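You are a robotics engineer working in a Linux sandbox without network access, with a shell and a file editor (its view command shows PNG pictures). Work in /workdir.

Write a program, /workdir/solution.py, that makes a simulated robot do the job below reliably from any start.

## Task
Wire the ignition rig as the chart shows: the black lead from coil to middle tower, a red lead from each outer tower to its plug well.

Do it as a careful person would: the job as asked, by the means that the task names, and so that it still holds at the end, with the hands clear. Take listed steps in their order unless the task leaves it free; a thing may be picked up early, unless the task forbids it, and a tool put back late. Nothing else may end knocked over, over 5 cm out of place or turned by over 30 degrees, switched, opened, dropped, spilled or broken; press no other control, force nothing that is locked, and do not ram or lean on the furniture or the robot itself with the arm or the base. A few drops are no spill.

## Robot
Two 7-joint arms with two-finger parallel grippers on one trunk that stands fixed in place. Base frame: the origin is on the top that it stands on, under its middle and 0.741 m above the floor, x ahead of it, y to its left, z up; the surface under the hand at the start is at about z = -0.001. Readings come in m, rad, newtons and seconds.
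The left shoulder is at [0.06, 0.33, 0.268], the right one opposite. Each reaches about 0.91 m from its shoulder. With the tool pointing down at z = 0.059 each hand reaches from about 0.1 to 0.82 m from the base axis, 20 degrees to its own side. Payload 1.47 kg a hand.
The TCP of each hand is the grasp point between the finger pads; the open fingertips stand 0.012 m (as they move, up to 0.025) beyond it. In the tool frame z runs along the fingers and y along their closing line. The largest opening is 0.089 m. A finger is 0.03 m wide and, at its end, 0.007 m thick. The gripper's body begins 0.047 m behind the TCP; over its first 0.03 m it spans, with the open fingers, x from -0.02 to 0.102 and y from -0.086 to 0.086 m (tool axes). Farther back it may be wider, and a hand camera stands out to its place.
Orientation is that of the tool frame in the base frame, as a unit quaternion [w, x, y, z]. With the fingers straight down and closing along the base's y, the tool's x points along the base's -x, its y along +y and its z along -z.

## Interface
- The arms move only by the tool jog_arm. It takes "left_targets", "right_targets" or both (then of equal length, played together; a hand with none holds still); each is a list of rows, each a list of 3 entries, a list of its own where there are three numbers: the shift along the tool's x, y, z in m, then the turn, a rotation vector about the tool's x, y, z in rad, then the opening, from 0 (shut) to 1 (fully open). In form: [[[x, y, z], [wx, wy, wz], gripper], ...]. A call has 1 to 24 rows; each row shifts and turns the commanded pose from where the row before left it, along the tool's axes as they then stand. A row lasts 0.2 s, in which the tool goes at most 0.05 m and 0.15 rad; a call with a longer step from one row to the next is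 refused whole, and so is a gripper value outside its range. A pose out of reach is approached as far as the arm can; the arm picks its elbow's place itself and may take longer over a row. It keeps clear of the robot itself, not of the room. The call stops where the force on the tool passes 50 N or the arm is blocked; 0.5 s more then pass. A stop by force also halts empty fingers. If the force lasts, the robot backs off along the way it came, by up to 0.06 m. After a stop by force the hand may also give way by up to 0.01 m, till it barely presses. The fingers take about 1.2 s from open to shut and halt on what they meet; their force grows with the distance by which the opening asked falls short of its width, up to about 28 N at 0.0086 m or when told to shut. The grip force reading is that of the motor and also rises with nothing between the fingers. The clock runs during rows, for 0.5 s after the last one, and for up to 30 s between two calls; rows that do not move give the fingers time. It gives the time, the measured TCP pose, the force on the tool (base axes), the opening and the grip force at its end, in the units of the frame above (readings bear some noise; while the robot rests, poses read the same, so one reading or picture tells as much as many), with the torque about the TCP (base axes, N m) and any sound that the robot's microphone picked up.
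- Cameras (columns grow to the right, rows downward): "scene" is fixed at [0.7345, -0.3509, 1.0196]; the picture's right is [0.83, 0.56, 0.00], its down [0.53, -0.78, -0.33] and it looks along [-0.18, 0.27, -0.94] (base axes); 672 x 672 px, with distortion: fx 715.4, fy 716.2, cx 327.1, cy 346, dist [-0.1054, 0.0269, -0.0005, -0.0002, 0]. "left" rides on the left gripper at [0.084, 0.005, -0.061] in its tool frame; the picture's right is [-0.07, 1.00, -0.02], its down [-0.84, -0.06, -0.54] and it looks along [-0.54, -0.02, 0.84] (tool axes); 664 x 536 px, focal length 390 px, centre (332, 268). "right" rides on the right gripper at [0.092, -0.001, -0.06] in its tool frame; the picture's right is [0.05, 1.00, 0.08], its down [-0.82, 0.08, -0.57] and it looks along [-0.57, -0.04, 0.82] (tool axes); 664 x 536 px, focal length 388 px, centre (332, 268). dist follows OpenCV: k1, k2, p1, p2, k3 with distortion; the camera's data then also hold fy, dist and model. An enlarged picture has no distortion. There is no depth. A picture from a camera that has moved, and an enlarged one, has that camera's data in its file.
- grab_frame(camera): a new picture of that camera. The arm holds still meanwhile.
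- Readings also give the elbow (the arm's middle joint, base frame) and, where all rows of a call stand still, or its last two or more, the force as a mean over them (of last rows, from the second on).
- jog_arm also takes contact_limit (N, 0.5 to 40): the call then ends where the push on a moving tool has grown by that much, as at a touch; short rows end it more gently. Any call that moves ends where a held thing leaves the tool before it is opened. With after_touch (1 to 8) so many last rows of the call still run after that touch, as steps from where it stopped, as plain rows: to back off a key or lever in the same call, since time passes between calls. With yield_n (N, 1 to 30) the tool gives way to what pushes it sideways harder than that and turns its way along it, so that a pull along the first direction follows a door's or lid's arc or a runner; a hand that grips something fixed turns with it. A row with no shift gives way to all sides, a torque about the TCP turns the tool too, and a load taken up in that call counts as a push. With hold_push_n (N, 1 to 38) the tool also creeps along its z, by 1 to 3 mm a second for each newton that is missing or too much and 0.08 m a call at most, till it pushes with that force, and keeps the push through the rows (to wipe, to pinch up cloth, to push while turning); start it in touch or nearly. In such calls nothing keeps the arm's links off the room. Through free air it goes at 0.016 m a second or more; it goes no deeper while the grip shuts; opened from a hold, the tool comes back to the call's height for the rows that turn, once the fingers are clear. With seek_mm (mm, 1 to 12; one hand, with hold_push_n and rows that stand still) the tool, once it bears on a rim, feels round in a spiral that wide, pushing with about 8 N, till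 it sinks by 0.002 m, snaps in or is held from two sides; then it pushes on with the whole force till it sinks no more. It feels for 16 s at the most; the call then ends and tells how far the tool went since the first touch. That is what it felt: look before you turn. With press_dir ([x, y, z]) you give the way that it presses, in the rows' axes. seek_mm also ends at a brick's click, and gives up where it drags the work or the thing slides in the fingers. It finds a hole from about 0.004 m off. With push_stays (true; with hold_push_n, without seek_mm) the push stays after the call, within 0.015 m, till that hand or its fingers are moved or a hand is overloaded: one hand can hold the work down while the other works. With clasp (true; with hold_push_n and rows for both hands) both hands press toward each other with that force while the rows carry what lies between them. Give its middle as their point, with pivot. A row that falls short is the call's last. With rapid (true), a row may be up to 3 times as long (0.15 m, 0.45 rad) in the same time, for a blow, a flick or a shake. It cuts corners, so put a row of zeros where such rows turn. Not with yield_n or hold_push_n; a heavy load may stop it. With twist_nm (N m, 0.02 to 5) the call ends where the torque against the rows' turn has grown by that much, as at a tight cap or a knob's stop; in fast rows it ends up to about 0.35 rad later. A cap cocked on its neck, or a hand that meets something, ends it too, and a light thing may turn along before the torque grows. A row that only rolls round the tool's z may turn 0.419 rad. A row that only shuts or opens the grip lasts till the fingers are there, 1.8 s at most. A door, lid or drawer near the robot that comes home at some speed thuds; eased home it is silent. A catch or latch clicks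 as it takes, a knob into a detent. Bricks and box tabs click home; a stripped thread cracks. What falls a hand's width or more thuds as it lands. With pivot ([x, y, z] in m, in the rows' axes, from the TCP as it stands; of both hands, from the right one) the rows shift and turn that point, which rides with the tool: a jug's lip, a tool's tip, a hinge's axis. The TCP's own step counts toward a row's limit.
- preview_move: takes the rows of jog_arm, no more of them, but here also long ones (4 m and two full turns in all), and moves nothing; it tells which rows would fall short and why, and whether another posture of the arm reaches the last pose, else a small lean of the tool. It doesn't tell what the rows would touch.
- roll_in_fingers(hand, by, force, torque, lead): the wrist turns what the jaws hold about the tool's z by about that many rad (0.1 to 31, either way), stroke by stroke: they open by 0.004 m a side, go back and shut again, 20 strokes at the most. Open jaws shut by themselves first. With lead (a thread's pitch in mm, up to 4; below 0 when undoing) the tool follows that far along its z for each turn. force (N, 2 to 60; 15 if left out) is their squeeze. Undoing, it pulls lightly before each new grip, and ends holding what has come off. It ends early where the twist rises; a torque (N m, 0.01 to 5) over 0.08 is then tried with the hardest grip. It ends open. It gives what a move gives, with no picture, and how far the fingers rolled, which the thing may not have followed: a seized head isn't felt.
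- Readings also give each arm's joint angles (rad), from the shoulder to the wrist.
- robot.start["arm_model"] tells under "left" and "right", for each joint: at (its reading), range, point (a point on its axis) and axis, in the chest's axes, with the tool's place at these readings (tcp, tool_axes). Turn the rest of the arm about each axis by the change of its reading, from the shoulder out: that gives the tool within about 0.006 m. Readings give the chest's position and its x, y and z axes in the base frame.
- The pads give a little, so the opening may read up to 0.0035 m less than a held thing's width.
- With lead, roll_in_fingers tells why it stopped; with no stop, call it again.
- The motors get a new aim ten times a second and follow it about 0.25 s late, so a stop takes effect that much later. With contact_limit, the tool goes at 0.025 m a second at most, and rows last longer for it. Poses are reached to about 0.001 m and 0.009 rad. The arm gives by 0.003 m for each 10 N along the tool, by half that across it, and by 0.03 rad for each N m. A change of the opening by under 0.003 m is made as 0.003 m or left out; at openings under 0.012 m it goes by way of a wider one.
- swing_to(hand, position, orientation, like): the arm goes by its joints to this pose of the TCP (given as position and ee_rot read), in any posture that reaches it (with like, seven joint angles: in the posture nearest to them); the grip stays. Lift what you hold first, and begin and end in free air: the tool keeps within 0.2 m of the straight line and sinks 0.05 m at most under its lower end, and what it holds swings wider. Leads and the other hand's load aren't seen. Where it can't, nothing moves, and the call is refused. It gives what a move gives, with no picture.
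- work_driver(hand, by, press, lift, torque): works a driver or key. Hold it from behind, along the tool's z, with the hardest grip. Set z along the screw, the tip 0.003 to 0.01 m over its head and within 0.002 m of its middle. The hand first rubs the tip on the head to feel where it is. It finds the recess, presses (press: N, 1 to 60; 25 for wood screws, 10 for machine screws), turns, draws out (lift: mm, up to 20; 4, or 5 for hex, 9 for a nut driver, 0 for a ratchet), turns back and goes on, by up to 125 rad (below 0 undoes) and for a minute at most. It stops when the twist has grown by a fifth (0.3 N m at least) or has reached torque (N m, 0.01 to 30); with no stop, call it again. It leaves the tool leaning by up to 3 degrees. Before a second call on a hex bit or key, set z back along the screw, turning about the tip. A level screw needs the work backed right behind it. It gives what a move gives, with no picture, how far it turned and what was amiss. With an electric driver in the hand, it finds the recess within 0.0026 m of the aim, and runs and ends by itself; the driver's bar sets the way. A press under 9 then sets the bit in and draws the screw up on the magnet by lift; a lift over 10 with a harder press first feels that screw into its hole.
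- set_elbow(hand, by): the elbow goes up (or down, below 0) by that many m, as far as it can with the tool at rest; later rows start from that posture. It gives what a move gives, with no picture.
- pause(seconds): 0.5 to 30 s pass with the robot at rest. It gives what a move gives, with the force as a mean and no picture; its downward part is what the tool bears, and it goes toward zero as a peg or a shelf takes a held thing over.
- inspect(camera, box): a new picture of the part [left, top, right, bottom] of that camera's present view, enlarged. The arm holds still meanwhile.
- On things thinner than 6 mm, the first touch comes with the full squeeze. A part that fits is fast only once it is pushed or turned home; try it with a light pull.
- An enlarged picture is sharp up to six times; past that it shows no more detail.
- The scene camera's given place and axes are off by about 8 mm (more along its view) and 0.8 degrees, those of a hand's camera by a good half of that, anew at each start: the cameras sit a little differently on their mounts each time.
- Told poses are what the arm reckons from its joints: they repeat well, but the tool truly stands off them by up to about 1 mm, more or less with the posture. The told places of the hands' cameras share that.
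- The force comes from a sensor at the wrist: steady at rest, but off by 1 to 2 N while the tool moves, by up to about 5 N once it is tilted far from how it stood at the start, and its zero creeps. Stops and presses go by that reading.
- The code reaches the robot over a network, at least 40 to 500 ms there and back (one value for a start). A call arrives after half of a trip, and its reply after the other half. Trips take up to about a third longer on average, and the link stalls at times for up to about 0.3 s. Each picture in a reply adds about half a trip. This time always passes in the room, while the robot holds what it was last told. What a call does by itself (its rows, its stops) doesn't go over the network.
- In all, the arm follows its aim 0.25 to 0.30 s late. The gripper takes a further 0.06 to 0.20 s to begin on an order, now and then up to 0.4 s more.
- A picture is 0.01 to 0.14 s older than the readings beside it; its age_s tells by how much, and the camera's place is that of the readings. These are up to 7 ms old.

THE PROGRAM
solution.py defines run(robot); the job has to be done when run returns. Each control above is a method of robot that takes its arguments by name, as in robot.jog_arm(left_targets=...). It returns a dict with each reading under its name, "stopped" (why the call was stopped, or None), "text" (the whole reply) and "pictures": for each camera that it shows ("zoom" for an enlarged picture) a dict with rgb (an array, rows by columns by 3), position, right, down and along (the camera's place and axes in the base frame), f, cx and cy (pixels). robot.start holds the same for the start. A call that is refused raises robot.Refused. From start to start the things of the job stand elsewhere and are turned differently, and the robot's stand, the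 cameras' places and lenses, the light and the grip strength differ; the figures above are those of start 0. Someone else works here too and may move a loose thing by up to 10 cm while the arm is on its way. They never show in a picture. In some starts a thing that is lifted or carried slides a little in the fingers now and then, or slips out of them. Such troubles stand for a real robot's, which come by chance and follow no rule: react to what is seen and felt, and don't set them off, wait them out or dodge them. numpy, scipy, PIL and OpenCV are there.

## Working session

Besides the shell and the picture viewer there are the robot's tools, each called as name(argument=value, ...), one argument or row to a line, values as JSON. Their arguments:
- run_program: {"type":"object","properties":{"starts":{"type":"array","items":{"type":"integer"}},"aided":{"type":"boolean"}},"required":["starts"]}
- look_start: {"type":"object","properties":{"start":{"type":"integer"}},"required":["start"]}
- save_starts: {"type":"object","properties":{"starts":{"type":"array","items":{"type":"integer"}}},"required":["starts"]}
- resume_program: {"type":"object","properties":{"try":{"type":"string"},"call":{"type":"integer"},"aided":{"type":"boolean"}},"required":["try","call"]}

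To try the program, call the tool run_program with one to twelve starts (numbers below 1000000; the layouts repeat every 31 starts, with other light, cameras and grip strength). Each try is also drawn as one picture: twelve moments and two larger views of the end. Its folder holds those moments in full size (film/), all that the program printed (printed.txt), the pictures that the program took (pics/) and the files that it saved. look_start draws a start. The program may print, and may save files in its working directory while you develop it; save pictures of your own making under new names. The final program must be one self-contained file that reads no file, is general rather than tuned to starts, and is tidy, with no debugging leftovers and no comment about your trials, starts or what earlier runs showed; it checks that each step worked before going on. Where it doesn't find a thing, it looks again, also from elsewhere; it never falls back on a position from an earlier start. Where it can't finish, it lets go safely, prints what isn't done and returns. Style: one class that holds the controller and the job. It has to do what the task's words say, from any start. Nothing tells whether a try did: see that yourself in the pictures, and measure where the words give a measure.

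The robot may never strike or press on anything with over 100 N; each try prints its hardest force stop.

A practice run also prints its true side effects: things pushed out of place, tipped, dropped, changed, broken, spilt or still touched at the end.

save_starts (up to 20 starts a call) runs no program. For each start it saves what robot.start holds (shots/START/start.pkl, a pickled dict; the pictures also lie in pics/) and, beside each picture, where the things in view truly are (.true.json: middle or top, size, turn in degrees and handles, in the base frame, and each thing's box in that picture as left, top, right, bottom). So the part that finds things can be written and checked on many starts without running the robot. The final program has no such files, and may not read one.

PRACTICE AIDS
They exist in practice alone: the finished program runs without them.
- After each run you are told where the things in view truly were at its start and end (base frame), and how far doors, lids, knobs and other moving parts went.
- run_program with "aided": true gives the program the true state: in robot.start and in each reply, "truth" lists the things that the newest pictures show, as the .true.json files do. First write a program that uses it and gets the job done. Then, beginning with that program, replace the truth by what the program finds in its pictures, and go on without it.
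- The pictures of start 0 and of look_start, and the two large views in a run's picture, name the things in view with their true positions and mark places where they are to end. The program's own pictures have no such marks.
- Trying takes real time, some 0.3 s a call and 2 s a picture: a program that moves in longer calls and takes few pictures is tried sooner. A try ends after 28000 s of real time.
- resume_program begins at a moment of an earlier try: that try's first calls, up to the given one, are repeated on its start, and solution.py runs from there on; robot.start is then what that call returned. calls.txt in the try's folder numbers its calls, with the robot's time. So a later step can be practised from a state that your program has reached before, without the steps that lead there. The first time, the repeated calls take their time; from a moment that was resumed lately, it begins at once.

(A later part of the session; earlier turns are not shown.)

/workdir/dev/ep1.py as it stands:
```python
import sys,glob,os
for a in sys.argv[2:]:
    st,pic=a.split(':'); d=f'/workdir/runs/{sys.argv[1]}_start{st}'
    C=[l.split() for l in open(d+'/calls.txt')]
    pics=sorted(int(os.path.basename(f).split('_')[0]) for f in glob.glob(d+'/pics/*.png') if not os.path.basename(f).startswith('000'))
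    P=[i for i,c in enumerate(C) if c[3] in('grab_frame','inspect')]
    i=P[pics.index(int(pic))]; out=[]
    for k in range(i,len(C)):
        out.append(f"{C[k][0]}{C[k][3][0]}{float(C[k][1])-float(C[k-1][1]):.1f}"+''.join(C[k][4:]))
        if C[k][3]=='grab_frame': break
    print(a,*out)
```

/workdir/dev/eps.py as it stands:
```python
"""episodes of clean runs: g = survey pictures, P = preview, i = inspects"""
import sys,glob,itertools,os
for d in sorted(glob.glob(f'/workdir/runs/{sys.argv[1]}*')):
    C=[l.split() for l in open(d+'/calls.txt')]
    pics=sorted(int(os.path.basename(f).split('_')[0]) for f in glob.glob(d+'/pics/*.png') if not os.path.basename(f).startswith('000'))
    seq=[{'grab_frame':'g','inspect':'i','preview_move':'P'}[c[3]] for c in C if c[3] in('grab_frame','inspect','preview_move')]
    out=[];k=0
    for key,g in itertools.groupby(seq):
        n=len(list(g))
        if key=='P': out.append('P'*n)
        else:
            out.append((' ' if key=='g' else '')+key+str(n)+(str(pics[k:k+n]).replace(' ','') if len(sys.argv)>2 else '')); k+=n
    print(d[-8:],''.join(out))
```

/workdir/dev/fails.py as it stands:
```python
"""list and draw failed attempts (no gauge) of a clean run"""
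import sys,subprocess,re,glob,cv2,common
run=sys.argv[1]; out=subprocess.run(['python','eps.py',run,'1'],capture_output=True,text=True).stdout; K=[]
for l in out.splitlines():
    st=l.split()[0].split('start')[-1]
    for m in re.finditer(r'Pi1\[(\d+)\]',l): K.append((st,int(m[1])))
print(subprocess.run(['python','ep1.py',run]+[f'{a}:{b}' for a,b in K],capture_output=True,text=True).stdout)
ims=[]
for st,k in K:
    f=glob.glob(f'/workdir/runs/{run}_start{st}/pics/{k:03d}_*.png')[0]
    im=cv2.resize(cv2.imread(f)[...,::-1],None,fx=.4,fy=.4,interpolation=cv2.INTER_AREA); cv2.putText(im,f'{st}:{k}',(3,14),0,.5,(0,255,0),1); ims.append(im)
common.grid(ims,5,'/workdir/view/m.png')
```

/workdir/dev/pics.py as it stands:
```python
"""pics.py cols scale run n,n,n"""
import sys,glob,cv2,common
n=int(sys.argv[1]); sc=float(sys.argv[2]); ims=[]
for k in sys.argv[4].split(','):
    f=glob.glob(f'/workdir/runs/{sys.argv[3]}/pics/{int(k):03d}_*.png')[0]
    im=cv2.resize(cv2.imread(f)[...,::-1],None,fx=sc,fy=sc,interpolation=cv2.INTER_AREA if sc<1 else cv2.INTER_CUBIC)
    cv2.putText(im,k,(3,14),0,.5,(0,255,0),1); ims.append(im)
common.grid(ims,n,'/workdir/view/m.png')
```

```bash
cd /workdir/dev; python eps.py 061 2>&1 | tail -13; python eps.py 062 2>&1 | tail -13; python fails.py '06[12]'
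```

```text
start362  g11Pi2 g4Pi2 g4Pi2 g4Pi2 g4Pi2 g4Pi2 g4Pi2 g4Pi2 g4Pi2 g4Pi2 g4
start363  g11Pi2 g4Pi2 g4Pi2 g4Pi2 g4Pi2 g4Pi1 g4Pi2 g4Pi2 g4Pi2 g4Pi2 g4Pi2 g4
start364  g11Pi2 g4Pi2 g4Pi4 g4Pi2 g4Pi2 g4Pi6 g4Pi2 g4Pi2 g4Pi2 g4Pi2 g4
start366  g11Pi2 g4Pi2 g4Pi2 g8Pi2 g4Pi2 g4Pi2 g4Pi2 g4Pi2 g4Pi2 g4Pi2 g4
start367  g21Pi2 g4Pi2 g4PPi2 g4Pi2 g4Pi2 g4Pi2 g4Pi2 g4Pi2 g4Pi2 g4Pi2 g9
start368  g11Pi2 g4Pi2 g4Pi2 g4Pi5 g4Pi4 g4Pi2 g4Pi2 g4Pi2 g4Pi9 g4Pi2 g4
start369  g11Pi2 g4Pi2 g4Pi2 g4Pi4 g4Pi2 g4Pi2 g4Pi2 g4Pi2 g4Pi2 g4Pi2 g4
start370  g11Pi2 g4Pi2 g4Pi2 g4Pi2 g4Pi2 g4Pi2 g4Pi2 g4Pi2 g4Pi2 g4Pi2 g4
start371  g11Pi2 g4Pi2 g4Pi2 g4Pi2 g4Pi2 g4Pi2 g4Pi2 g4Pi2 g4Pi2 g4Pi2 g4
start372  g11Pi2 g4Pi2 g4Pi2 g8Pi2 g4Pi2 g4Pi2 g4Pi3 g4Pi2 g4Pi2 g4Pi2 g4
start373  g11Pi2 g4Pi2 g4Pi2 g4Pi3 g4Pi2 g4Pi2 g4Pi2 g4Pi2 g4Pi2 g4Pi2 g4
start374  g11Pi3 g4Pi2 g4Pi2 g4Pi2 g4Pi2 g4Pi2 g4Pi2 g4Pi2 g4Pi2 g4Pi2 g4
start375  g11Pi2 g4Pi2 g4Pi2 g4Pi2 g4Pi1 g4Pi2 g4Pi3 g4Pi2 g4Pi2 g4Pi2 g8Pi2 g4
start376  g11Pi5 g4Pi2 g4Pi2 g4Pi2 g4Pi2 g4Pi2 g4Pi2 g4Pi2 g4Pi2 g4Pi2 g4
start377  g11Pi2 g4Pi4 g8Pi2 g4Pi2 g4Pi2 g4Pi2 g4Pi2 g4Pi2 g4Pi2 g4Pi2 g4
start378  g11Pi2 g4Pi2 g4Pi2 g4Pi2 g4Pi2 g4Pi2 g4Pi2 g4Pi2 g4Pi2 g4Pi2 g4
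start379  g11Pi2 g4Pi2 g4PPi4 g4Pi1 g4Pi2 g4Pi2 g4Pi2 g4Pi2 g4Pi2 g4Pi2 g4Pi2 g4
start380  g11Pi2 g4Pi2 g4Pi2 g4Pi3 g4Pi2 g4Pi3 g4Pi2 g4Pi2 g4Pi2 g4Pi2 g4
start385  g11Pi2 g4Pi2 g4Pi2 g4Pi2 g4Pi2 g4Pi2 g4Pi2 g4Pi2 g4Pi2 g4Pi2 g4
start396  g11Pi2 g4Pi2 g4Pi2 g4Pi2 g4Pi2 g4Pi2 g4Pi2 g4Pi2 g4Pi2 g4Pi2 g4
start427  g11Pi2 g4Pi2 g4Pi2 g4Pi2 g4Pi14 g4Pi2 g4Pi2 g4Pi2 g4Pi2 g8Pi2 g4
```

```bash
cd /workdir; cmp solution.py runs/062_start427/solution.py && echo same; cd dev; python eps.py 062_start396 1 2>&1 | tail -20; ls ../runs/062_start396 ../runs/062_start396/pics | tail -40; cat ../runs/062_start396/printed.txt
```

```text
same
start396  g11[9,13,17,20,24,28,32,36,39,43,47]Pi2[52,67] g4[86,90,93,97]Pi2[102,110] g4[128,131,135,138]Pi2[143,152] g4[171,174,178,181]Pi2[186,193] g4[209,212,215,219]Pi2[223,231] g4[247,251,254,257]Pi2[262,268] g4[287,291,294,297]Pi2[302,309] g4[325,328,331,334]Pi2[339,345] g4[361,364,367,370]Pi2[375,383] g4[400,403,406,409]Pi2[414,420] g4[435,438,441,444]
331_right.json
331_right.png
334_right.json
334_right.png
339_zoom.json
339_zoom.png
345_zoom.json
345_zoom.png
361_right.json
361_right.png
364_right.json
364_right.png
367_right.json
367_right.png
370_right.json
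370_right.png
375_zoom.json
375_zoom.png
383_zoom.json
383_zoom.png
400_right.json
400_right.png
403_right.json
403_right.png
406_right.json
406_right.png
409_right.json
409_right.png
414_zoom.json
414_zoom.png
420_zoom.json
420_zoom.png
435_right.json
435_right.png
438_right.json
438_right.png
441_right.json
441_right.png
444_right.json
444_right.png
Wired: coil to middle, D to 2, 1 to A, B to 3, C to 4
```

```bash
cd /workdir/dev; python fails.py 061 2>&1 | tail -40; python fails.py 062 2>&1 | tail -40
```

```text
363:261 224i0.2 225j1.9 226j1.9 227j1.8 228j3.9 229j1.7 230j1.3 231j2.3 232s2.3 233j1.1 234g0.2

375:214 183i0.0 184j1.7 185j2.5 186j1.4 187j1.0 188j1.4 189j1.1 190j1.2 191j1.0 192j1.4 193j1.6 194j1.2 195j1.2 196j1.2 197j1.0 198j1.4 199j1.5 200j1.7 201j1.1 202j1.2 203j1.0 204j0.8 205j2.3 206j2.9 207s4.5 208j1.0 209g0.1
379:203 170i0.2 171j2.0 172j2.5 173j1.5 174j2.2 175j2.3 176j2.2 177j2.1 178j1.0 179j4.0 180j0.9 181j3.9 182j7.0 183j1.9 184s1.8 185j1.2 186g0.1
```

```bash
cd /workdir/dev; python pics.py 2 1 062_start396 435,438,441,444; sed -n 225,237p ../runs/061_start363/calls.txt | cut -c1-260; echo ----; sed -n 184,211p ../runs/062_start375/calls.txt | cut -c1-260; echo ----; sed -n 171,188p ../runs/062_start379/calls.txt | cut -c1-260
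```

```text
225 417.7 s jog_arm
226 419.6 s jog_arm
227 421.4 s jog_arm
228 425.3 s jog_arm
229 427.0 s jog_arm
230 428.3 s jog_arm
231 430.6 s jog_arm
232 432.9 s swing_to
233 434.0 s jog_arm
234 434.2 s grab_frame
235 436.3 s swing_to
236 437.4 s jog_arm
237 437.6 s grab_frame
----
184 311.5 s jog_arm
185 314.0 s jog_arm
186 315.4 s jog_arm
187 316.4 s jog_arm
188 317.8 s jog_arm
189 318.9 s jog_arm
190 320.1 s jog_arm
191 321.1 s jog_arm
192 322.5 s jog_arm
193 324.1 s jog_arm
194 325.3 s jog_arm
195 326.5 s jog_arm
196 327.7 s jog_arm
197 328.7 s jog_arm
198 330.1 s jog_arm
199 331.6 s jog_arm
200 333.3 s jog_arm
201 334.4 s jog_arm
202 335.6 s jog_arm
203 336.6 s jog_arm
204 337.4 s jog_arm
205 339.7 s jog_arm
206 342.6 s jog_arm
207 347.1 s swing_to
208 348.1 s jog_arm
209 348.2 s grab_frame
210 350.6 s swing_to
211 352.5 s jog_arm
----
171 315.1 s jog_arm
172 317.6 s jog_arm
173 319.1 s jog_arm
174 321.3 s jog_arm
175 323.6 s jog_arm
176 325.8 s jog_arm
177 327.9 s jog_arm
178 328.9 s jog_arm
179 332.9 s jog_arm
180 333.8 s jog_arm
181 337.7 s jog_arm
182 344.7 s jog_arm
183 346.6 s jog_arm
184 348.4 s swing_to
185 349.6 s jog_arm
186 349.7 s grab_frame
187 351.9 s swing_to
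188 353.1 s jog_arm
```

View /workdir/view/m.png

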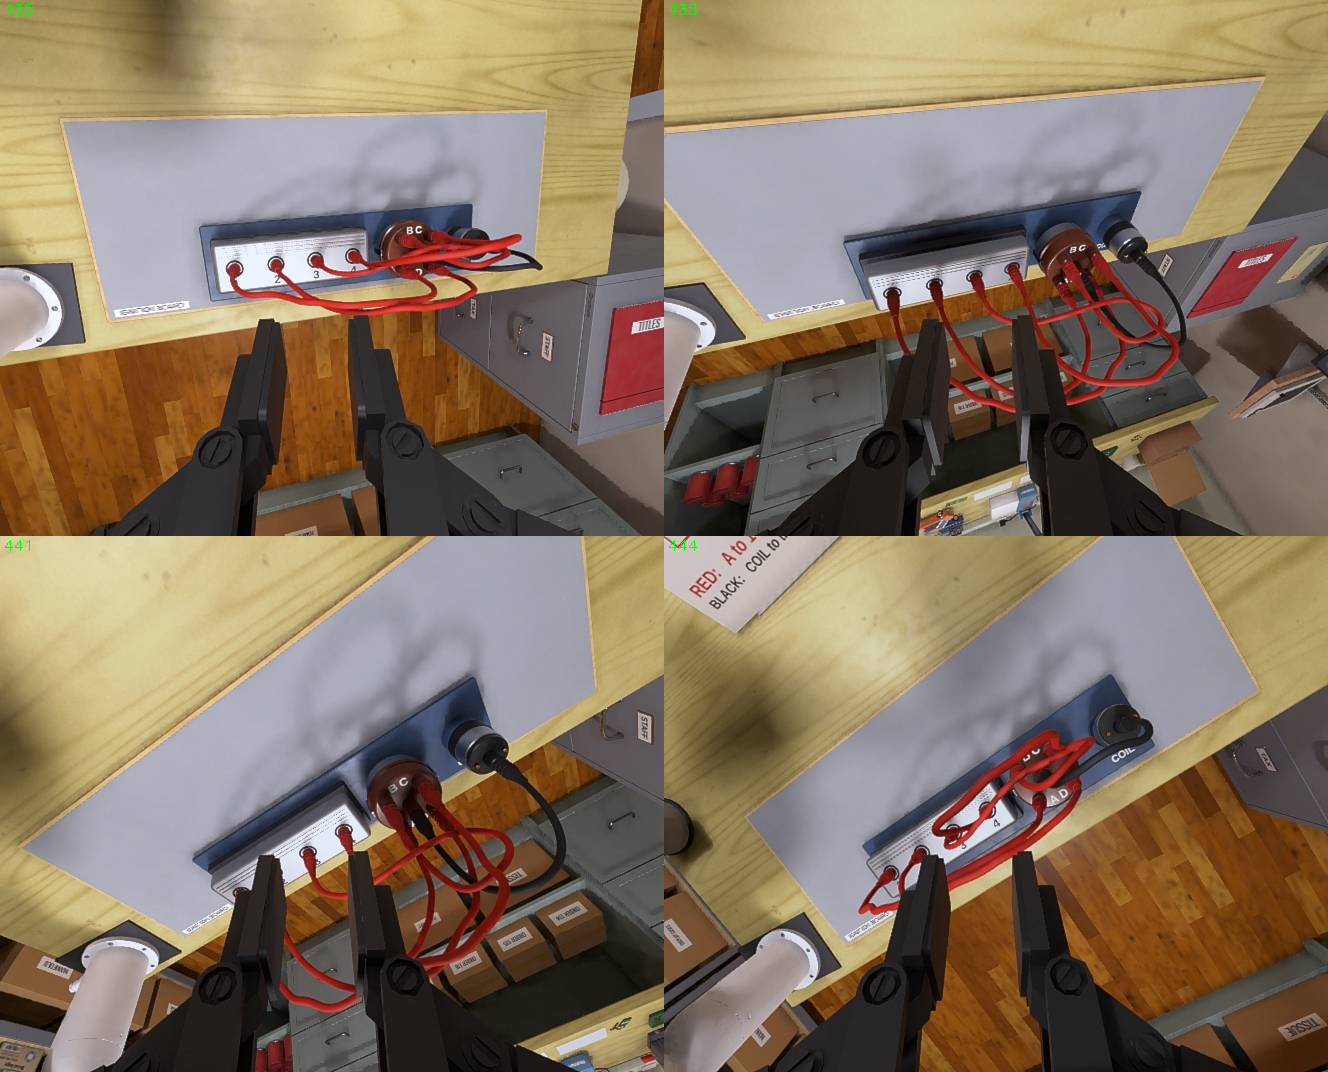

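```bash
cd /workdir; python - <<'E'
import cv2, numpy as np
d='runs/062_start396/pics/'
out=[]
for n,(x,y) in {'435':(425,250),'438':(425,280),'441':(420,275),'444':(390,245)}.items():
    im=cv2.imread(d+n+'_right.png')
    out.append(cv2.resize(im[y-70:y+70,x-80:x+80],None,fx=4,fy=4,interpolation=cv2.INTER_CUBIC))
cv2.imwrite('view/z396.png',np.vstack([np.hstack(out[:2]),np.hstack(out[2:])]))
E
ls runs/062_start396 runs/062_start396/film runs/061_start363; sed -n 1,30p dev/fails.py
```

```text
runs/061_start363:
calls.txt
film
film.png
pics
printed.txt
solution.py

runs/062_start396:
calls.txt
film
film.png
pics
printed.txt
solution.py

runs/062_start396/film:
00_0s.png
01_23s.png
02_59s.png
03_93s.png
04_130s.png
05_169s.png
06_249s.png
07_315s.png
08_437s.png
09_541s.png
10_723s.png
11_787s.png
"""list and draw failed attempts (no gauge) of a clean run"""
import sys,subprocess,re,glob,cv2,common
run=sys.argv[1]; out=subprocess.run(['python','eps.py',run,'1'],capture_output=True,text=True).stdout; K=[]
for l in out.splitlines():
    st=l.split()[0].split('start')[-1]
    for m in re.finditer(r'Pi1\[(\d+)\]',l): K.append((st,int(m[1])))
print(subprocess.run(['python','ep1.py',run]+[f'{a}:{b}' for a,b in K],capture_output=True,text=True).stdout)
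ims=[]
for st,k in K:
    f=glob.glob(f'/workdir/runs/{run}_start{st}/pics/{k:03d}_*.png')[0]
    im=cv2.resize(cv2.imread(f)[...,::-1],None,fx=.4,fy=.4,interpolation=cv2.INTER_AREA); cv2.putText(im,f'{st}:{k}',(3,14),0,.5,(0,255,0),1); ims.append(im)
common.grid(ims,5,'/workdir/view/m.png')
```

View /workdir/view/z396.png

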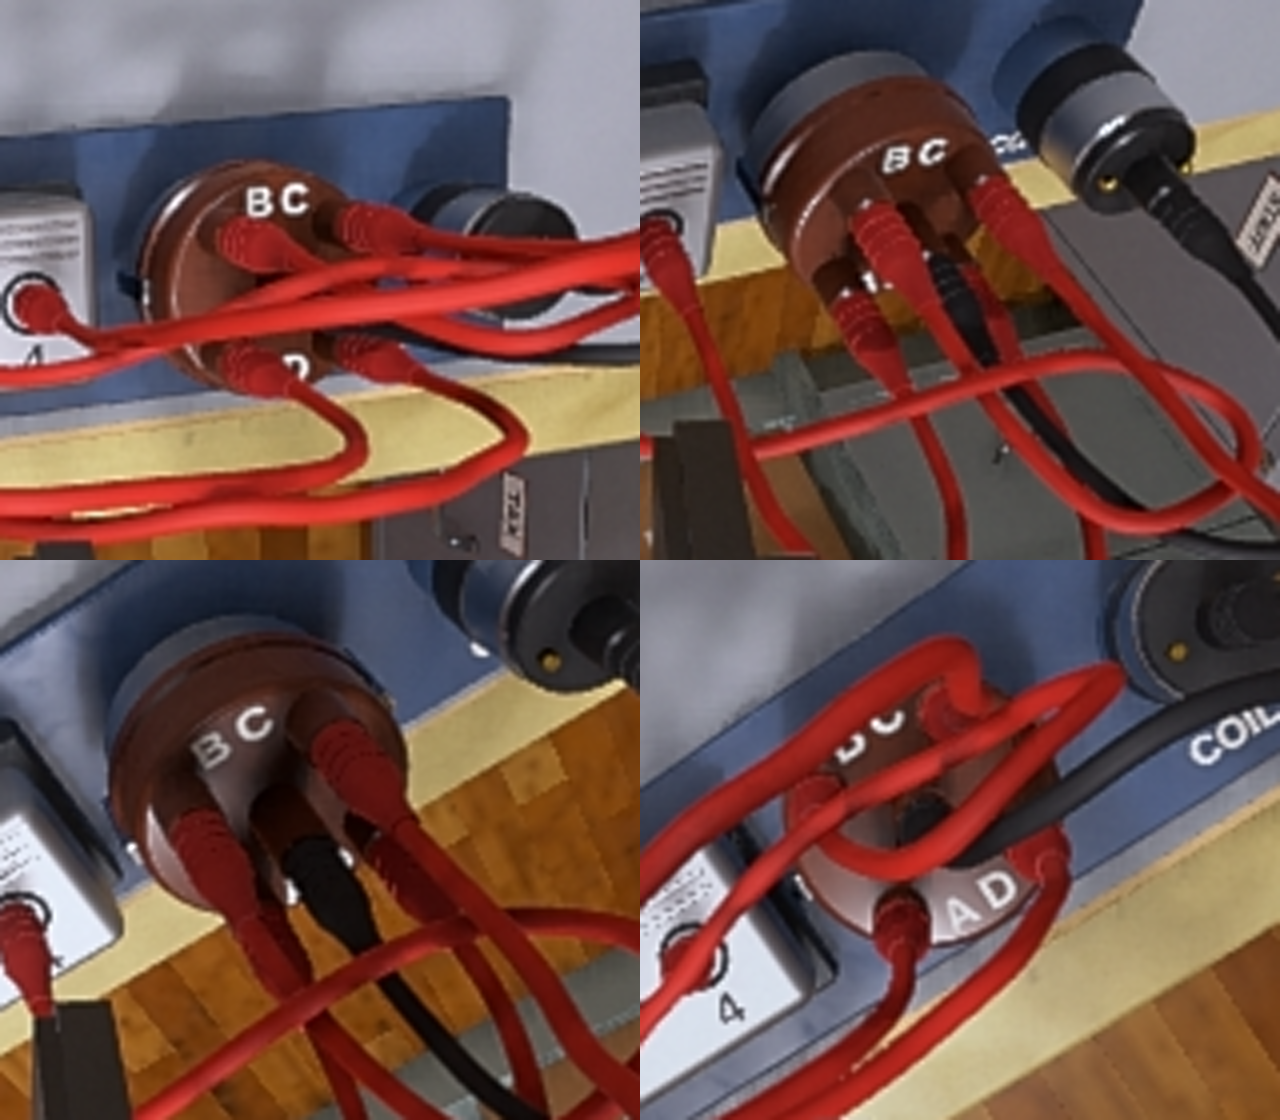

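```bash
cd /workdir; ls runs/062_start396/pics/*.png | head -16; python - <<'E'
import cv2, numpy as np, glob
rows=[]
for run,ks in (('061_start363',[224,234,237]),('062_start375',[183,209,212]),('062_start379',[170,186,189])):
    r=[]
    fs=sorted(glob.glob(f'runs/{run}/pics/*.png'))
    for k in ks:
        f=min(fs,key=lambda f:abs(int(f.split('/')[-1][:3])-k))
        im=cv2.resize(cv2.imread(f),(560,452),interpolation=cv2.INTER_AREA)
        cv2.putText(im,run[-3:]+':'+f.split('/')[-1],(3,16),0,.6,(0,255,0),2); r.append(im)
    rows.append(np.hstack(r))
cv2.imwrite('view/retries.png',np.vstack(rows))
E
cd dev; for r in 061_start363 062_start375 062_start379; do python eps.py $r 1; done; cat ep1.py; grep -n "def " ../solution.py | sed -n 60,140p
```

```text
runs/062_start396/pics/000_left.png
runs/062_start396/pics/000_right.png
runs/062_start396/pics/000_scene.png
runs/062_start396/pics/009_right.png
runs/062_start396/pics/013_right.png
runs/062_start396/pics/017_right.png
runs/062_start396/pics/020_right.png
runs/062_start396/pics/024_right.png
runs/062_start396/pics/028_right.png
runs/062_start396/pics/032_right.png
runs/062_start396/pics/036_right.png
runs/062_start396/pics/039_right.png
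runs/062_start396/pics/043_right.png
runs/062_start396/pics/047_right.png
runs/062_start396/pics/052_zoom.png
runs/062_start396/pics/067_zoom.png
start363  g11[9,12,16,20,23,27,31,34,38,42,46]Pi2[51,66] g4[85,88,92,95]Pi2[100,107] g4[122,125,129,132]Pi2[137,150] g4[165,169,172,175]Pi2[180,187] g4[204,207,210,214]Pi2[219,227] g4[247,250,253,256]Pi1[261] g4[271,275,278,281]Pi2[286,292] g4[307,310,313,316]Pi2[321,328] g4[344,347,350,353]Pi2[358,364] g4[380,383,386,389]Pi2[393,402] g4[417,420,423,426]Pi2[431,438] g4[453,456,459,462]
start375  g11[9,12,16,19,23,27,30,34,38,41,45]Pi2[50,64] g4[80,83,87,90]Pi2[95,102] g4[118,122,125,128]Pi2[133,142] g4[158,161,164,168]Pi2[173,180] g4[198,201,205,208]Pi1[214] g4[242,245,249,252]Pi2[257,264] g4[282,285,289,292]Pi3[297,303,308] g4[326,329,332,335]Pi2[340,350] g4[365,368,371,374]Pi2[380,386] g4[402,405,408,411]Pi2[415,423] g8[439,442,445,448,451,454,457,461]Pi2[467,473] g4[487,491,494,497]
start379  g11[9,12,17,20,24,28,31,35,38,42,45]Pi2[50,65] g4[86,90,93,97]Pi2[102,109] g4[129,132,136,139]PPi4[149,158,164,169] g4[188,191,194,198]Pi1[203] g4[221,224,227,230]Pi2[235,241] g4[255,258,261,265]Pi2[269,277] g4[291,294,298,301]Pi2[306,312] g4[329,332,335,338]Pi2[343,351] g4[367,370,373,376]Pi2[381,387] g4[402,405,408,411]Pi2[415,424] g4[440,443,447,450]Pi2[454,460] g4[475,478,481,484]
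import sys,glob,os
for a in sys.argv[2:]:
    st,pic=a.split(':'); d=f'/workdir/runs/{sys.argv[1]}_start{st}'
    C=[l.split() for l in open(d+'/calls.txt')]
    pics=sorted(int(os.path.basename(f).split('_')[0]) for f in glob.glob(d+'/pics/*.png') if not os.path.basename(f).startswith('000'))
    P=[i for i,c in enumerate(C) if c[3] in('grab_frame','inspect')]
    i=P[pics.index(int(pic))]; out=[]
    for k in range(i,len(C)):
        out.append(f"{C[k][0]}{C[k][3][0]}{float(C[k][1])-float(C[k-1][1]):.1f}"+''.join(C[k][4:]))
        if C[k][3]=='grab_frame': break
    print(a,*out)
622:    def find_rig(self):
641:    def plate_contrast(self, poses, gap):
654:    def follow_rig(self):
668:    def on_chart(marks, middle, yaw):
672:    def spot_chart(self, view):
700:    def match_figures(self, view):
702:        def patch(mark, cell):
706:        def cropped(image):
715:    def chart_views(self):
728:    def read_chart(self):
740:    def carry_chart(self, middle, yaw):
760:    def stand_chart(self, middle, yaw):
774:    def take_grey(self, view):
779:    def add_tints(self, view):
790:    def open_views(self, views, point):
797:    def outline(view, face, axis):
809:    def likeness(self, views, colour, faces, axes, gap):
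823:    def match_boot(self, views, colour, faces, axes, gaps=(0.003, 0.0025, 0.002, 0.0015, 0.0015)):
836:    def find_edges(self, view, colour, face, axis, reach):
857:    def posed(boot, change):
860:    def refine_boot(self, views, boot, freedom, guess=0.0, reaches=(0.002, 0.001, 0.0005, 0.0003)):
862:        def residuals(x):
879:    def thick_spots(self, views, colour):
903:    def find_boots(self, views, colour):
925:    def is_plain(boot):
929:    def middle(boot):
932:    def gauge(self, grip, colour):
951:    def survey(self, eyes, target=None):
959:    def look_round(self, boot):
964:    def shows(self, boot):
968:    def take_stock(self):
984:    def seek_ends(self, colour, tied):
996:    def seated(self, name):
1000:    def arch(first, second):
1009:    def trace(self, first, last):
1033:    def pair_up(boots, span):
1035:        def crook(pair):
1047:    def free_ends(self, boots, colour, tied):
1072:    def lies_flat(self, boot):
1075:    def confirm(self, boot):
1079:        def matched(views, around, freedom, **options):
1083:        def as_deep_as(other):
1103:    def litter(self, view, boot):
1114:    def grip(lean, depth, ahead):
1127:    def tool_pose(grip, face, axes):
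1133:    def upright(side):
1137:    def shoulder(self):
1140:    def pose_cost(self, place, axes, own=None):
1148:    def side_cost(self, side):
1152:    def brushing(self, boot, points, radii):
1158:    def take_cost(self, boot, place, axes):
1166:    def crossing_cost(self, lead, faces):
1172:    def snagging(self, lead, places, axes):
1179:    def cable_cost(self, lead, end, faces, swing, side):
1201:    def drafts(self, choices, count):
1227:    def unfold(self, choices, drafts, refused):
1278:    def plan(self, choices, refused=()):
1299:    def holds_boot(self):
1302:    def reach_for(self, choices):
1314:    def face_boot(self, choices):
1328:    def way_clear(boot, place, axes, margin):
1336:    def feel_along(self, points, axes):
1341:    def straddle(self, place, axes):
1353:    def pick(self, plan, boot):
1375:    def carry(self, plan):
1380:    def press(self, grip, goal):
1401:    def plug(self, plan):
1423:    def put_back(self, plan):
1432:    def way_back(self, lead, end, distance, askew):
1445:    def venture(self, poses):
1454:    def open_wide(self):
1461:    def work_free(self, lead, end):
1473:    def let_go(self, aside=0.0):
1483:    def plug_one_end(self, colour, *ends):
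1504:    def open_leads(self):
1507:    def wire(self):
1518:    def wire_with_chart_aside(self):
1528:    def work(self):
1546:def run(robot):
```

```bash
cd /workdir; sed -n 1295,1550p solution.py; python - <<'E'
import cv2, numpy as np, glob
rows=[]
for run,ks in (('061_start363',[261,271,275]),('062_start375',[214,242,245]),('062_start379',[203,221,224]),('062_start396',[20,24,28])):
    r=[]
    fs=sorted(glob.glob(f'runs/{run}/pics/*.png'))
    for k in ks:
        f=min(fs,key=lambda f:abs(int(f.split('/')[-1][:3])-k))
        im=cv2.resize(cv2.imread(f),(500,404),interpolation=cv2.INTER_AREA)
        cv2.putText(im,run[-3:]+':'+f.split('/')[-1],(3,16),0,.6,(0,255,0),2); r.append(im)
    rows.append(np.hstack(r))
cv2.imwrite('view/retries.png',np.vstack(rows))
E
```

```text
        return plan

    # ---------------------------------------------------------------- handling a boot

    def holds_boot(self):
        return 0.0135 < self.reading("grip_width") < 0.0195 and self.opening[self.hand] == SHUT

    def reach_for(self, choices):
        """Go to the start of a good plan that the arm agrees to follow; give that plan, or None."""
        plans, refused = [], []
        for bearable in (10, 12, 16, 22, 30):
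            plans = sorted(plans + [self.plan(choices, refused)], key=lambda plan: plan.cost)
            if plans[0].cost < bearable:
                plan = plans.pop(0)
                if self.travel(plan.ready) and self.can_follow([*zip(plan.places, plan.axes)]):
                    return plan
                refused.append(plan)
        return None

    def face_boot(self, choices):
        """Bring the hand before a boot that a close look bears out; give the plan and that boot."""
        for slack in (0.005, 0.007, 0.010):
            plan = choices and self.reach_for(choices)
            if not plan:
                break
            boot = self.confirm(plan.boot)
            if boot and length([boot.face - plan.boot.face, (boot.axis - plan.boot.axis) / 40]).max() < slack:
                return plan, boot
            self.let_go()
            choices = boot and [(boot, plan.socket)]
        return None, None

    @staticmethod
    def way_clear(boot, place, axes, margin):
        """The least shift along the closing line that keeps the fingers off what lies round a boot."""
        x, y, z = ((boot.litter + CABLE_RADIUS * UP - place) @ axes).T
        y = y[(abs(x) < FINGER_WIDTH / 2 + margin) & (z < FINGER_CORNER[2] + margin)]
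        shift = min(np.linspace(-0.016, 0.016, 17),
                    key=lambda shift: excess(0.0185 + margin, abs(y - shift)).sum() + 0.3 * abs(shift))
        return shift * unit(axes[:, 1] * [1, 1, 0])

    def feel_along(self, points, axes):
        """Go slowly through the points, stopping at a touch; tell whether the last one was reached."""
        self.follow([(point, axes) for point in np.repeat(points, 2, axis=0)], pace=0.005, contact_limit=6)
        return length(self.pose()[0] - points[-1]) < 0.0025

    def straddle(self, place, axes):
        """Bring the open fingers to a pose. If they land on something, a level run-up pushes it off."""
        between = unit(np.cross(axes[:, 1], UP))
        for run_up in (0, 0.04, -0.05, 0.08):
            start = place - run_up * np.sign(between @ axes[:, 2]) * between
            if not run_up or self.clearance(*self.hand_balls(start, axes))[0].min() > 0.001:
                self.follow([(point - 0.02 * axes[:, 2], axes) for point in (place, start)], pace=0.015)
                if self.feel_along([start, place], axes):
                    return True
                self.opening[self.hand] = OPEN
        return False

    def pick(self, plan, boot):
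        """Grip the boot. One that lies too close to something is first pinched and drawn clear."""
        held = turn(turn_between(plan.boot.axis, boot.axis)) @ plan.axes[0] @ plan.grip.axes
        place, axes = self.tool_pose(plan.grip, boot.face, held)
        too_low = excess(0.009, self.height(place + axes @ FINGER_CORNER))
        over = place + too_low * axes[:, 2] / min(axes[2, 2], -0.4)
        self.opening[self.hand] = NARROW if too_low else WIDE
        if not self.straddle(over, axes):
            return False
        for margin in (0.004, 0.008, 0.012):
            shift = self.way_clear(boot, place, axes, margin)
            if too_low and length(shift) > 0.001:
                self.set_grip(SHUT)
                self.feel_along([over + 1.4 * shift + 0.002 * UP, over + shift], axes)
                self.set_grip(NARROW)
            if not too_low or self.feel_along([place + shift], axes):
                self.set_grip(SHUT)
                return self.holds_boot()
            self.set_grip(WIDE)
            self.set_grip(OPEN)
        return False

    def carry(self, plan):
        poses = [*zip(plan.places, plan.axes)]
        return all(self.follow(part, pace=0.025) and self.holds_boot()
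                   for part in (poses[1:6], poses[6:-1]))

    def press(self, grip, goal):
        """Push the held boot down step by step, giving way sideways, and take the load off again.

        Tell whether it clicked, and how high over the socket its face came to stand."""
        (start, axes), rest = self.pose(), self.reading("contact_force")
        shift, aim = (ON_RIM - 0.0015 - (start + axes @ grip.face - goal)[2]) * UP, start
        clicked = False
        for _ in range(26):
            reply = self.jog([(axes.T @ shift / 2, np.zeros(3))] * 2 + [STILL])
            aim = aim + shift
            place, load = self.pose()[0], self.reading("contact_force") - rest
            height = (place + axes @ grip.face - goal)[2]
            clicked |= "snap" in str(reply.get("heard"))
            spare = (SEAT_PUSH if clicked else RIM_PUSH if height > ON_RIM else FULL_PUSH) - load[2]
            if reply["stopped"] or spare < 0 or height < -0.006:
                break
            shift = np.clip(np.r_[load[:2], -spare - 3] / STIFFNESS, [-0.002, -0.002, -0.004], 0.002)
        if not reply["stopped"]:
            self.jog([(axes.T @ (place - aim) / 3, np.zeros(3))] * 3 + [STILL])
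        return clicked, height

    def plug(self, plan):
        """Set the pin in its socket, feeling round for the hole if need be, and press it home."""
        goal, upright = self.socket(plan.socket), self.upright(plan.side)
        misses = jams = 0
        while misses < len(PROBES) and jams < 3 and self.holds_boot():
            grip = self.gauge(plan.grip, plan.boot.colour)
            radius, way = PROBES[misses]
            place, axes = self.tool_pose(grip, goal + radius * level(plan.side + way), upright)
            room = self.clearance(*self.hand_balls(place, axes))[0].min()
            slid_back = (plan.grip.face - grip.face) @ grip.axes[:, 2]
            if grip.body < 0.25 or grip.pin < 0.2 or room < -0.004 or slid_back > 0.007:
                break
            self.follow([(place + rise * UP, axes) for rise in (HOVER - 0.003, PIN_LENGTH + 0.003)], 0.008)
            clicked, height = self.press(grip, goal)
            if clicked:
                return True
            place, axes = self.pose()
            self.follow([(place + (HOVER - height) * UP, axes)], pace=0.005)
            misses += height > ON_RIM
            jams += not ON_RIM < height < PIN_LENGTH + 0.003
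        return False

    def put_back(self, plan):
        """After a failed carry, lay the boot down where it was taken; or get clear of it if it slipped."""
        reached = length(plan.places[:-1] - self.pose()[0]).argmin()
        poses = [*zip(plan.places, plan.axes)][reached:0:-1] + [(plan.places[0] + 0.008 * UP, plan.axes[0])]
        if self.reading("grip_width") > 0.003 and (not reached or self.follow(poses, pace=0.025)):
            self.let_go()
        else:
            self.work_free(plan.boot, plan.ends[reached])

    def way_back(self, lead, end, distance, askew):
        """The clearest short way back along the fingers that turns them toward the lead's other end."""
        (place, axes), count, shares = self.pose(), 400, np.linspace(0, 1, 7)[1:, None]
        spins, drifts = self.random.uniform(-1, 1, (2, count, 1, 3)) * shares
        turned = turn(spins * [0.3, 0.3, 1.2]) @ axes
        places = place + 0.03 * drifts - distance * np.cumsum(turned[..., 2], axis=1) / len(shares)
        postures, misses = self.track(np.tile(self.reading("joint angles"), (count, 1)), places, turned)
        sideways = (unit(end - places[:, -1]) * turned[:, -1, :, 1]).sum(1)
        cost = (8 * abs(sideways - askew) + 4 * abs(turned[:, -1, 2, 1]) + 300 * misses.max(1)
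                + self.strain(postures[:, -1]) + self.hand_crowding(places, turned, lead.tied, 0.015).mean(1)
                + self.crowding(*self.arm_balls(postures[:, -1]), 0.04, lead.tied))
        return [*zip(places[cost.argmin()], turned[cost.argmin()])]

    def venture(self, poses):
        """Go slowly through the poses and tell that nothing held the hand back; else return."""
        start = self.pose()
        self.follow(poses, pace=0.01, contact_limit=4)
        held_back = self.now["stopped"]
        if held_back:
            self.follow([start], pace=0.015)
        return not held_back

    def open_wide(self):
        """Open the fingers as far as there is room for them."""
        for self.opening[self.hand] in np.linspace(FULL_OPENING, OPEN, 9):
            if self.clearance(*self.hand_balls(*self.pose()))[0, ON_FINGERS].min() > 0.005:
                break
        self.jog([STILL])

    def work_free(self, lead, end):
        """Leave a lead that has slipped. Its cable may lie behind the pads, where a finger could hook it."""
        for askew in (0, 0.5, -0.5, 0):
            for distance in (0, 0.05, 0.07):
                self.open_wide()
                if not self.venture(self.way_back(lead, end, distance, askew)):
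                    break
            else:
                if self.venture([self.raised(self.reading("joint angles"), OVER_LOOPS).pose]):
                    break
        self.set_grip(OPEN)

    def let_go(self, aside=0.0):
        """Open the fingers and draw the hand back along them, then aside from the rig's length."""
        self.set_grip(OPEN)
        place, axes = self.pose()
        back = 0.005 * UP - STAND_OFF * axes[:, 2]
        aside = aside * np.sign(self.to_rig(place + 3 * back)[1]) * self.rig_axes[:, 1]
        self.follow([(place + back, axes), (place + 1.7 * back + aside, axes)], pace=0.018)

    # ---------------------------------------------------------------- the job

    def plug_one_end(self, colour, *ends):
        """Make one attempt at the next end of a lead; tell whether it clicked."""
        tied = next((name for name in ends if name in self.plugged), None)
        names = [name for name in ends if name != tied][:2 if colour == "black" else 1]
        boots = self.seek_ends(colour, tied)
        plan, boot = self.face_boot([*itertools.product(boots, names)])
        if not plan:
            return False
        self.tried = self.tried[-2:] + [plan]
        if not self.pick(plan, boot):
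            self.let_go()
            return False
        if not (self.carry(plan) and self.plug(plan)):
            self.put_back(plan)
            return False
        self.let_go(aside=0.06)
        self.plugged[plan.socket], self.tried = colour, []
        other = self.seated(tied) if tied else Record(face=plan.ends[-1], axis=-UP)
        self.arches[tied or plan.socket] = self.arch(self.seated(plan.socket), other)
        return True

    def open_leads(self):
        return [lead for lead in self.wiring if not set(lead[1:]) <= set(self.plugged)]

    def wire(self):
        failures = 0
        for _ in range(50):
            self.take_stock()
            if not self.open_leads():
                return
            failures = 0 if self.plug_one_end(*self.open_leads()[0]) else failures + 1
            if failures == 9:
                break
        raise RuntimeError("too many attempts failed")

    def wire_with_chart_aside(self):
        """A chart that stands over the leads is moved away for the work, and then put back."""
        home = self.stand
        try:
            self.stand_chart(self.from_rig(CHART_ASIDE), bearing(self.rig_axes[:, 0]))
            self.find_rig()
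            self.wire()
        finally:
            self.stand_chart(*home)

    def work(self):
        """Do the job, or as much of it as can be done, and end with the hands clear."""
        try:
            self.find_rig()
            if self.to_rig(self.chart)[:, 1].min() < BOARD[1, 1]:
                self.wire_with_chart_aside()
            else:
                self.wire()
            print("Wired:", ", ".join(f"{first} to {second}" for _, first, second in self.wiring))
        except (RuntimeError, self.robot.Refused) as trouble:
            leads = ["the {} lead from {} to {}".format(*lead) for lead in self.open_leads()]
            rest = "putting the chart back" if self.wiring else "the wiring"
            print(f"Not done: {', '.join(leads) or rest} ({trouble}).")
            if self.opening[self.hand] == SHUT:
                self.let_go()
        self.park()


def run(robot):
    IgnitionJob(robot).work()
```

View /workdir/view/retries.png

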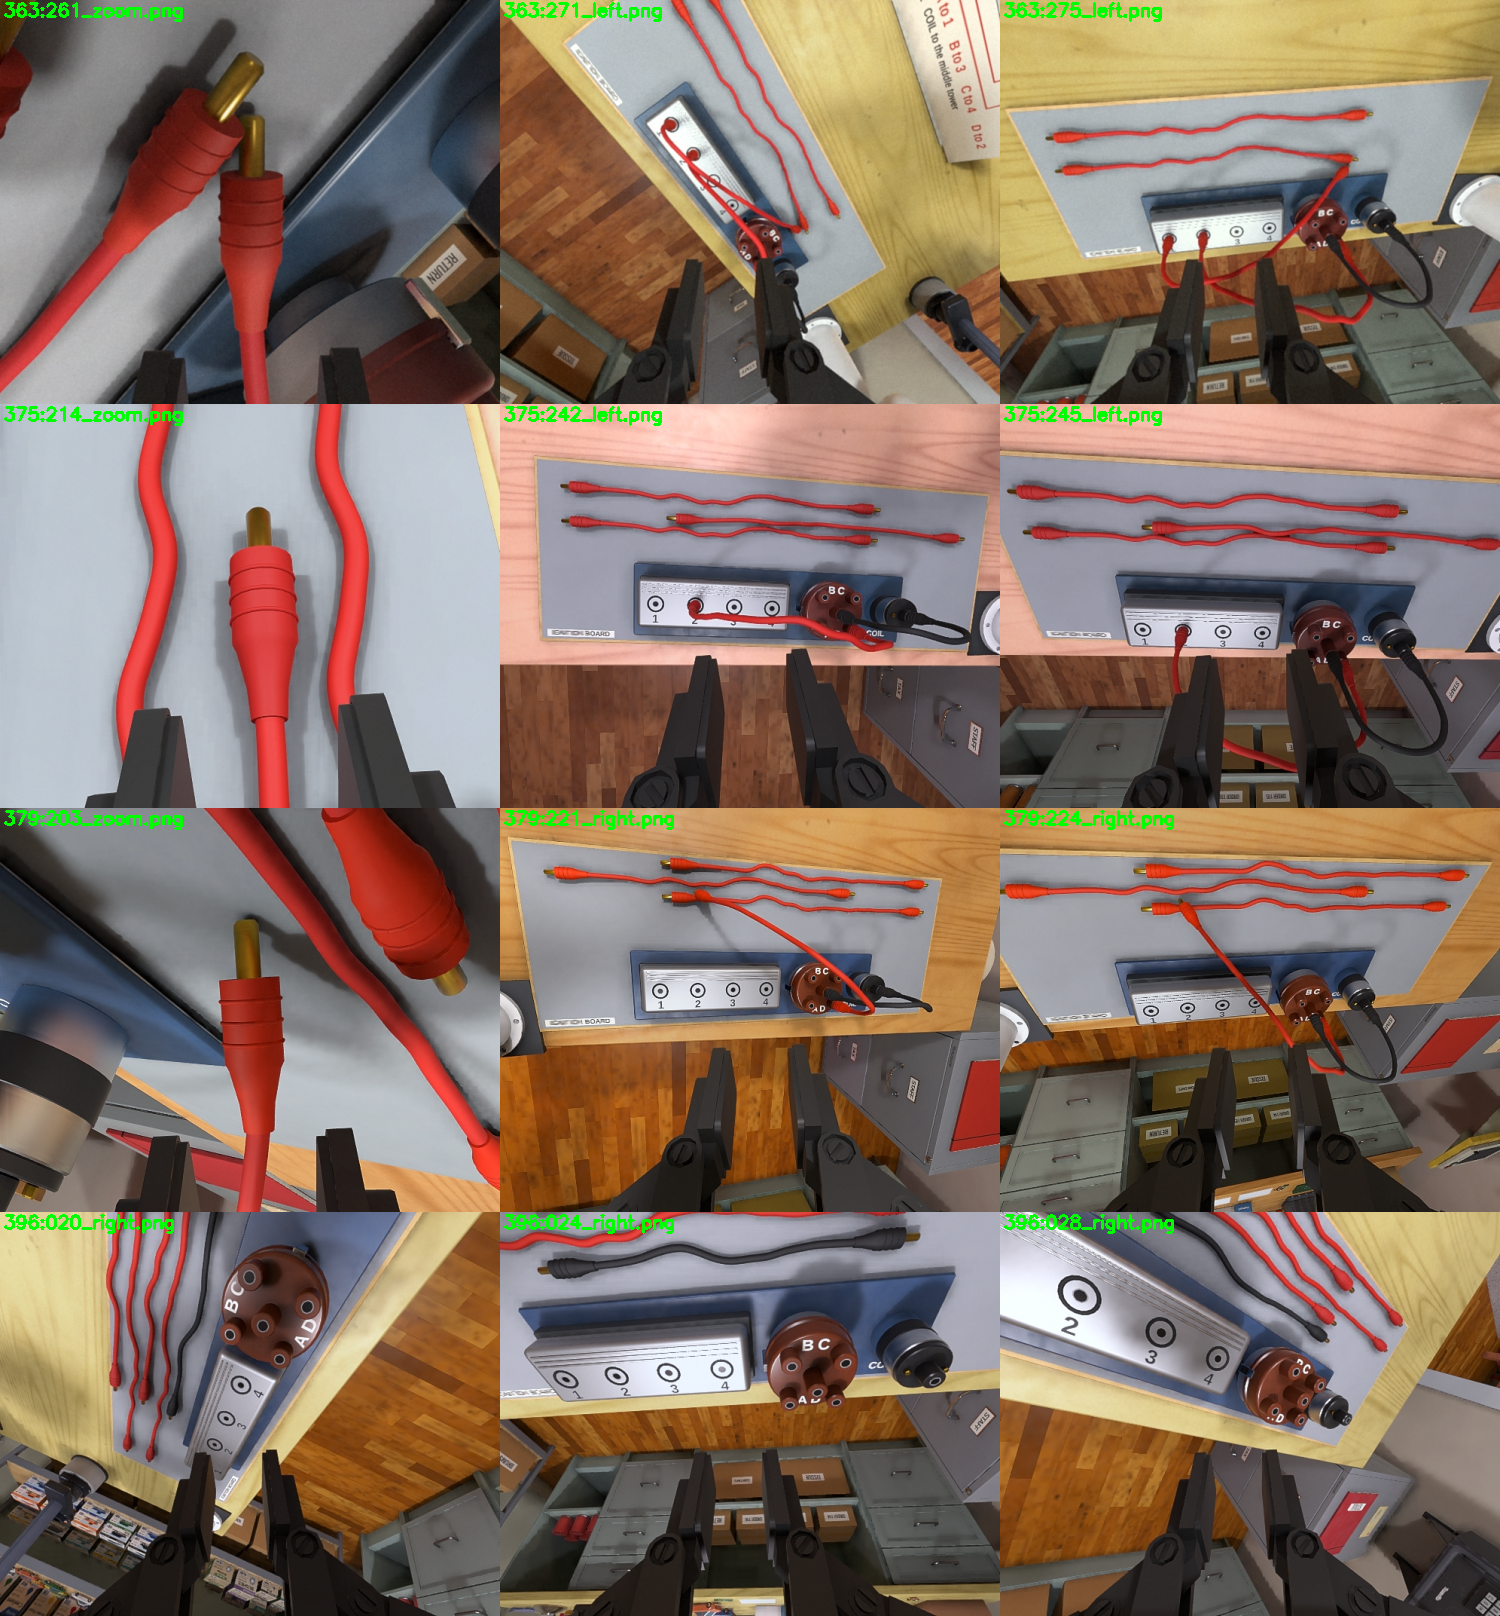

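```bash
cd /workdir; python - <<'E'
import cv2, numpy as np
d='runs/062_start396/pics/'
ims=[cv2.resize(cv2.imread(d+n),(664,600)) for n in ('000_scene.png','009_right.png','013_right.png')]
cv2.imwrite('view/c396.png',np.hstack(ims))
E
cmp solution.py runs/062_start427/solution.py && cmp solution.py runs/060_start350/solution.py && echo unchanged; grep -nE "open\(|np\.load|pickle|imwrite|truth|start ?[0-9]" solution.py; python -c "import ast;t=ast.parse(open('solution.py').read());print([n.name for n in t.body if isinstance(n,ast.ClassDef)])"
```

```text
unchanged
['IgnitionJob']
```

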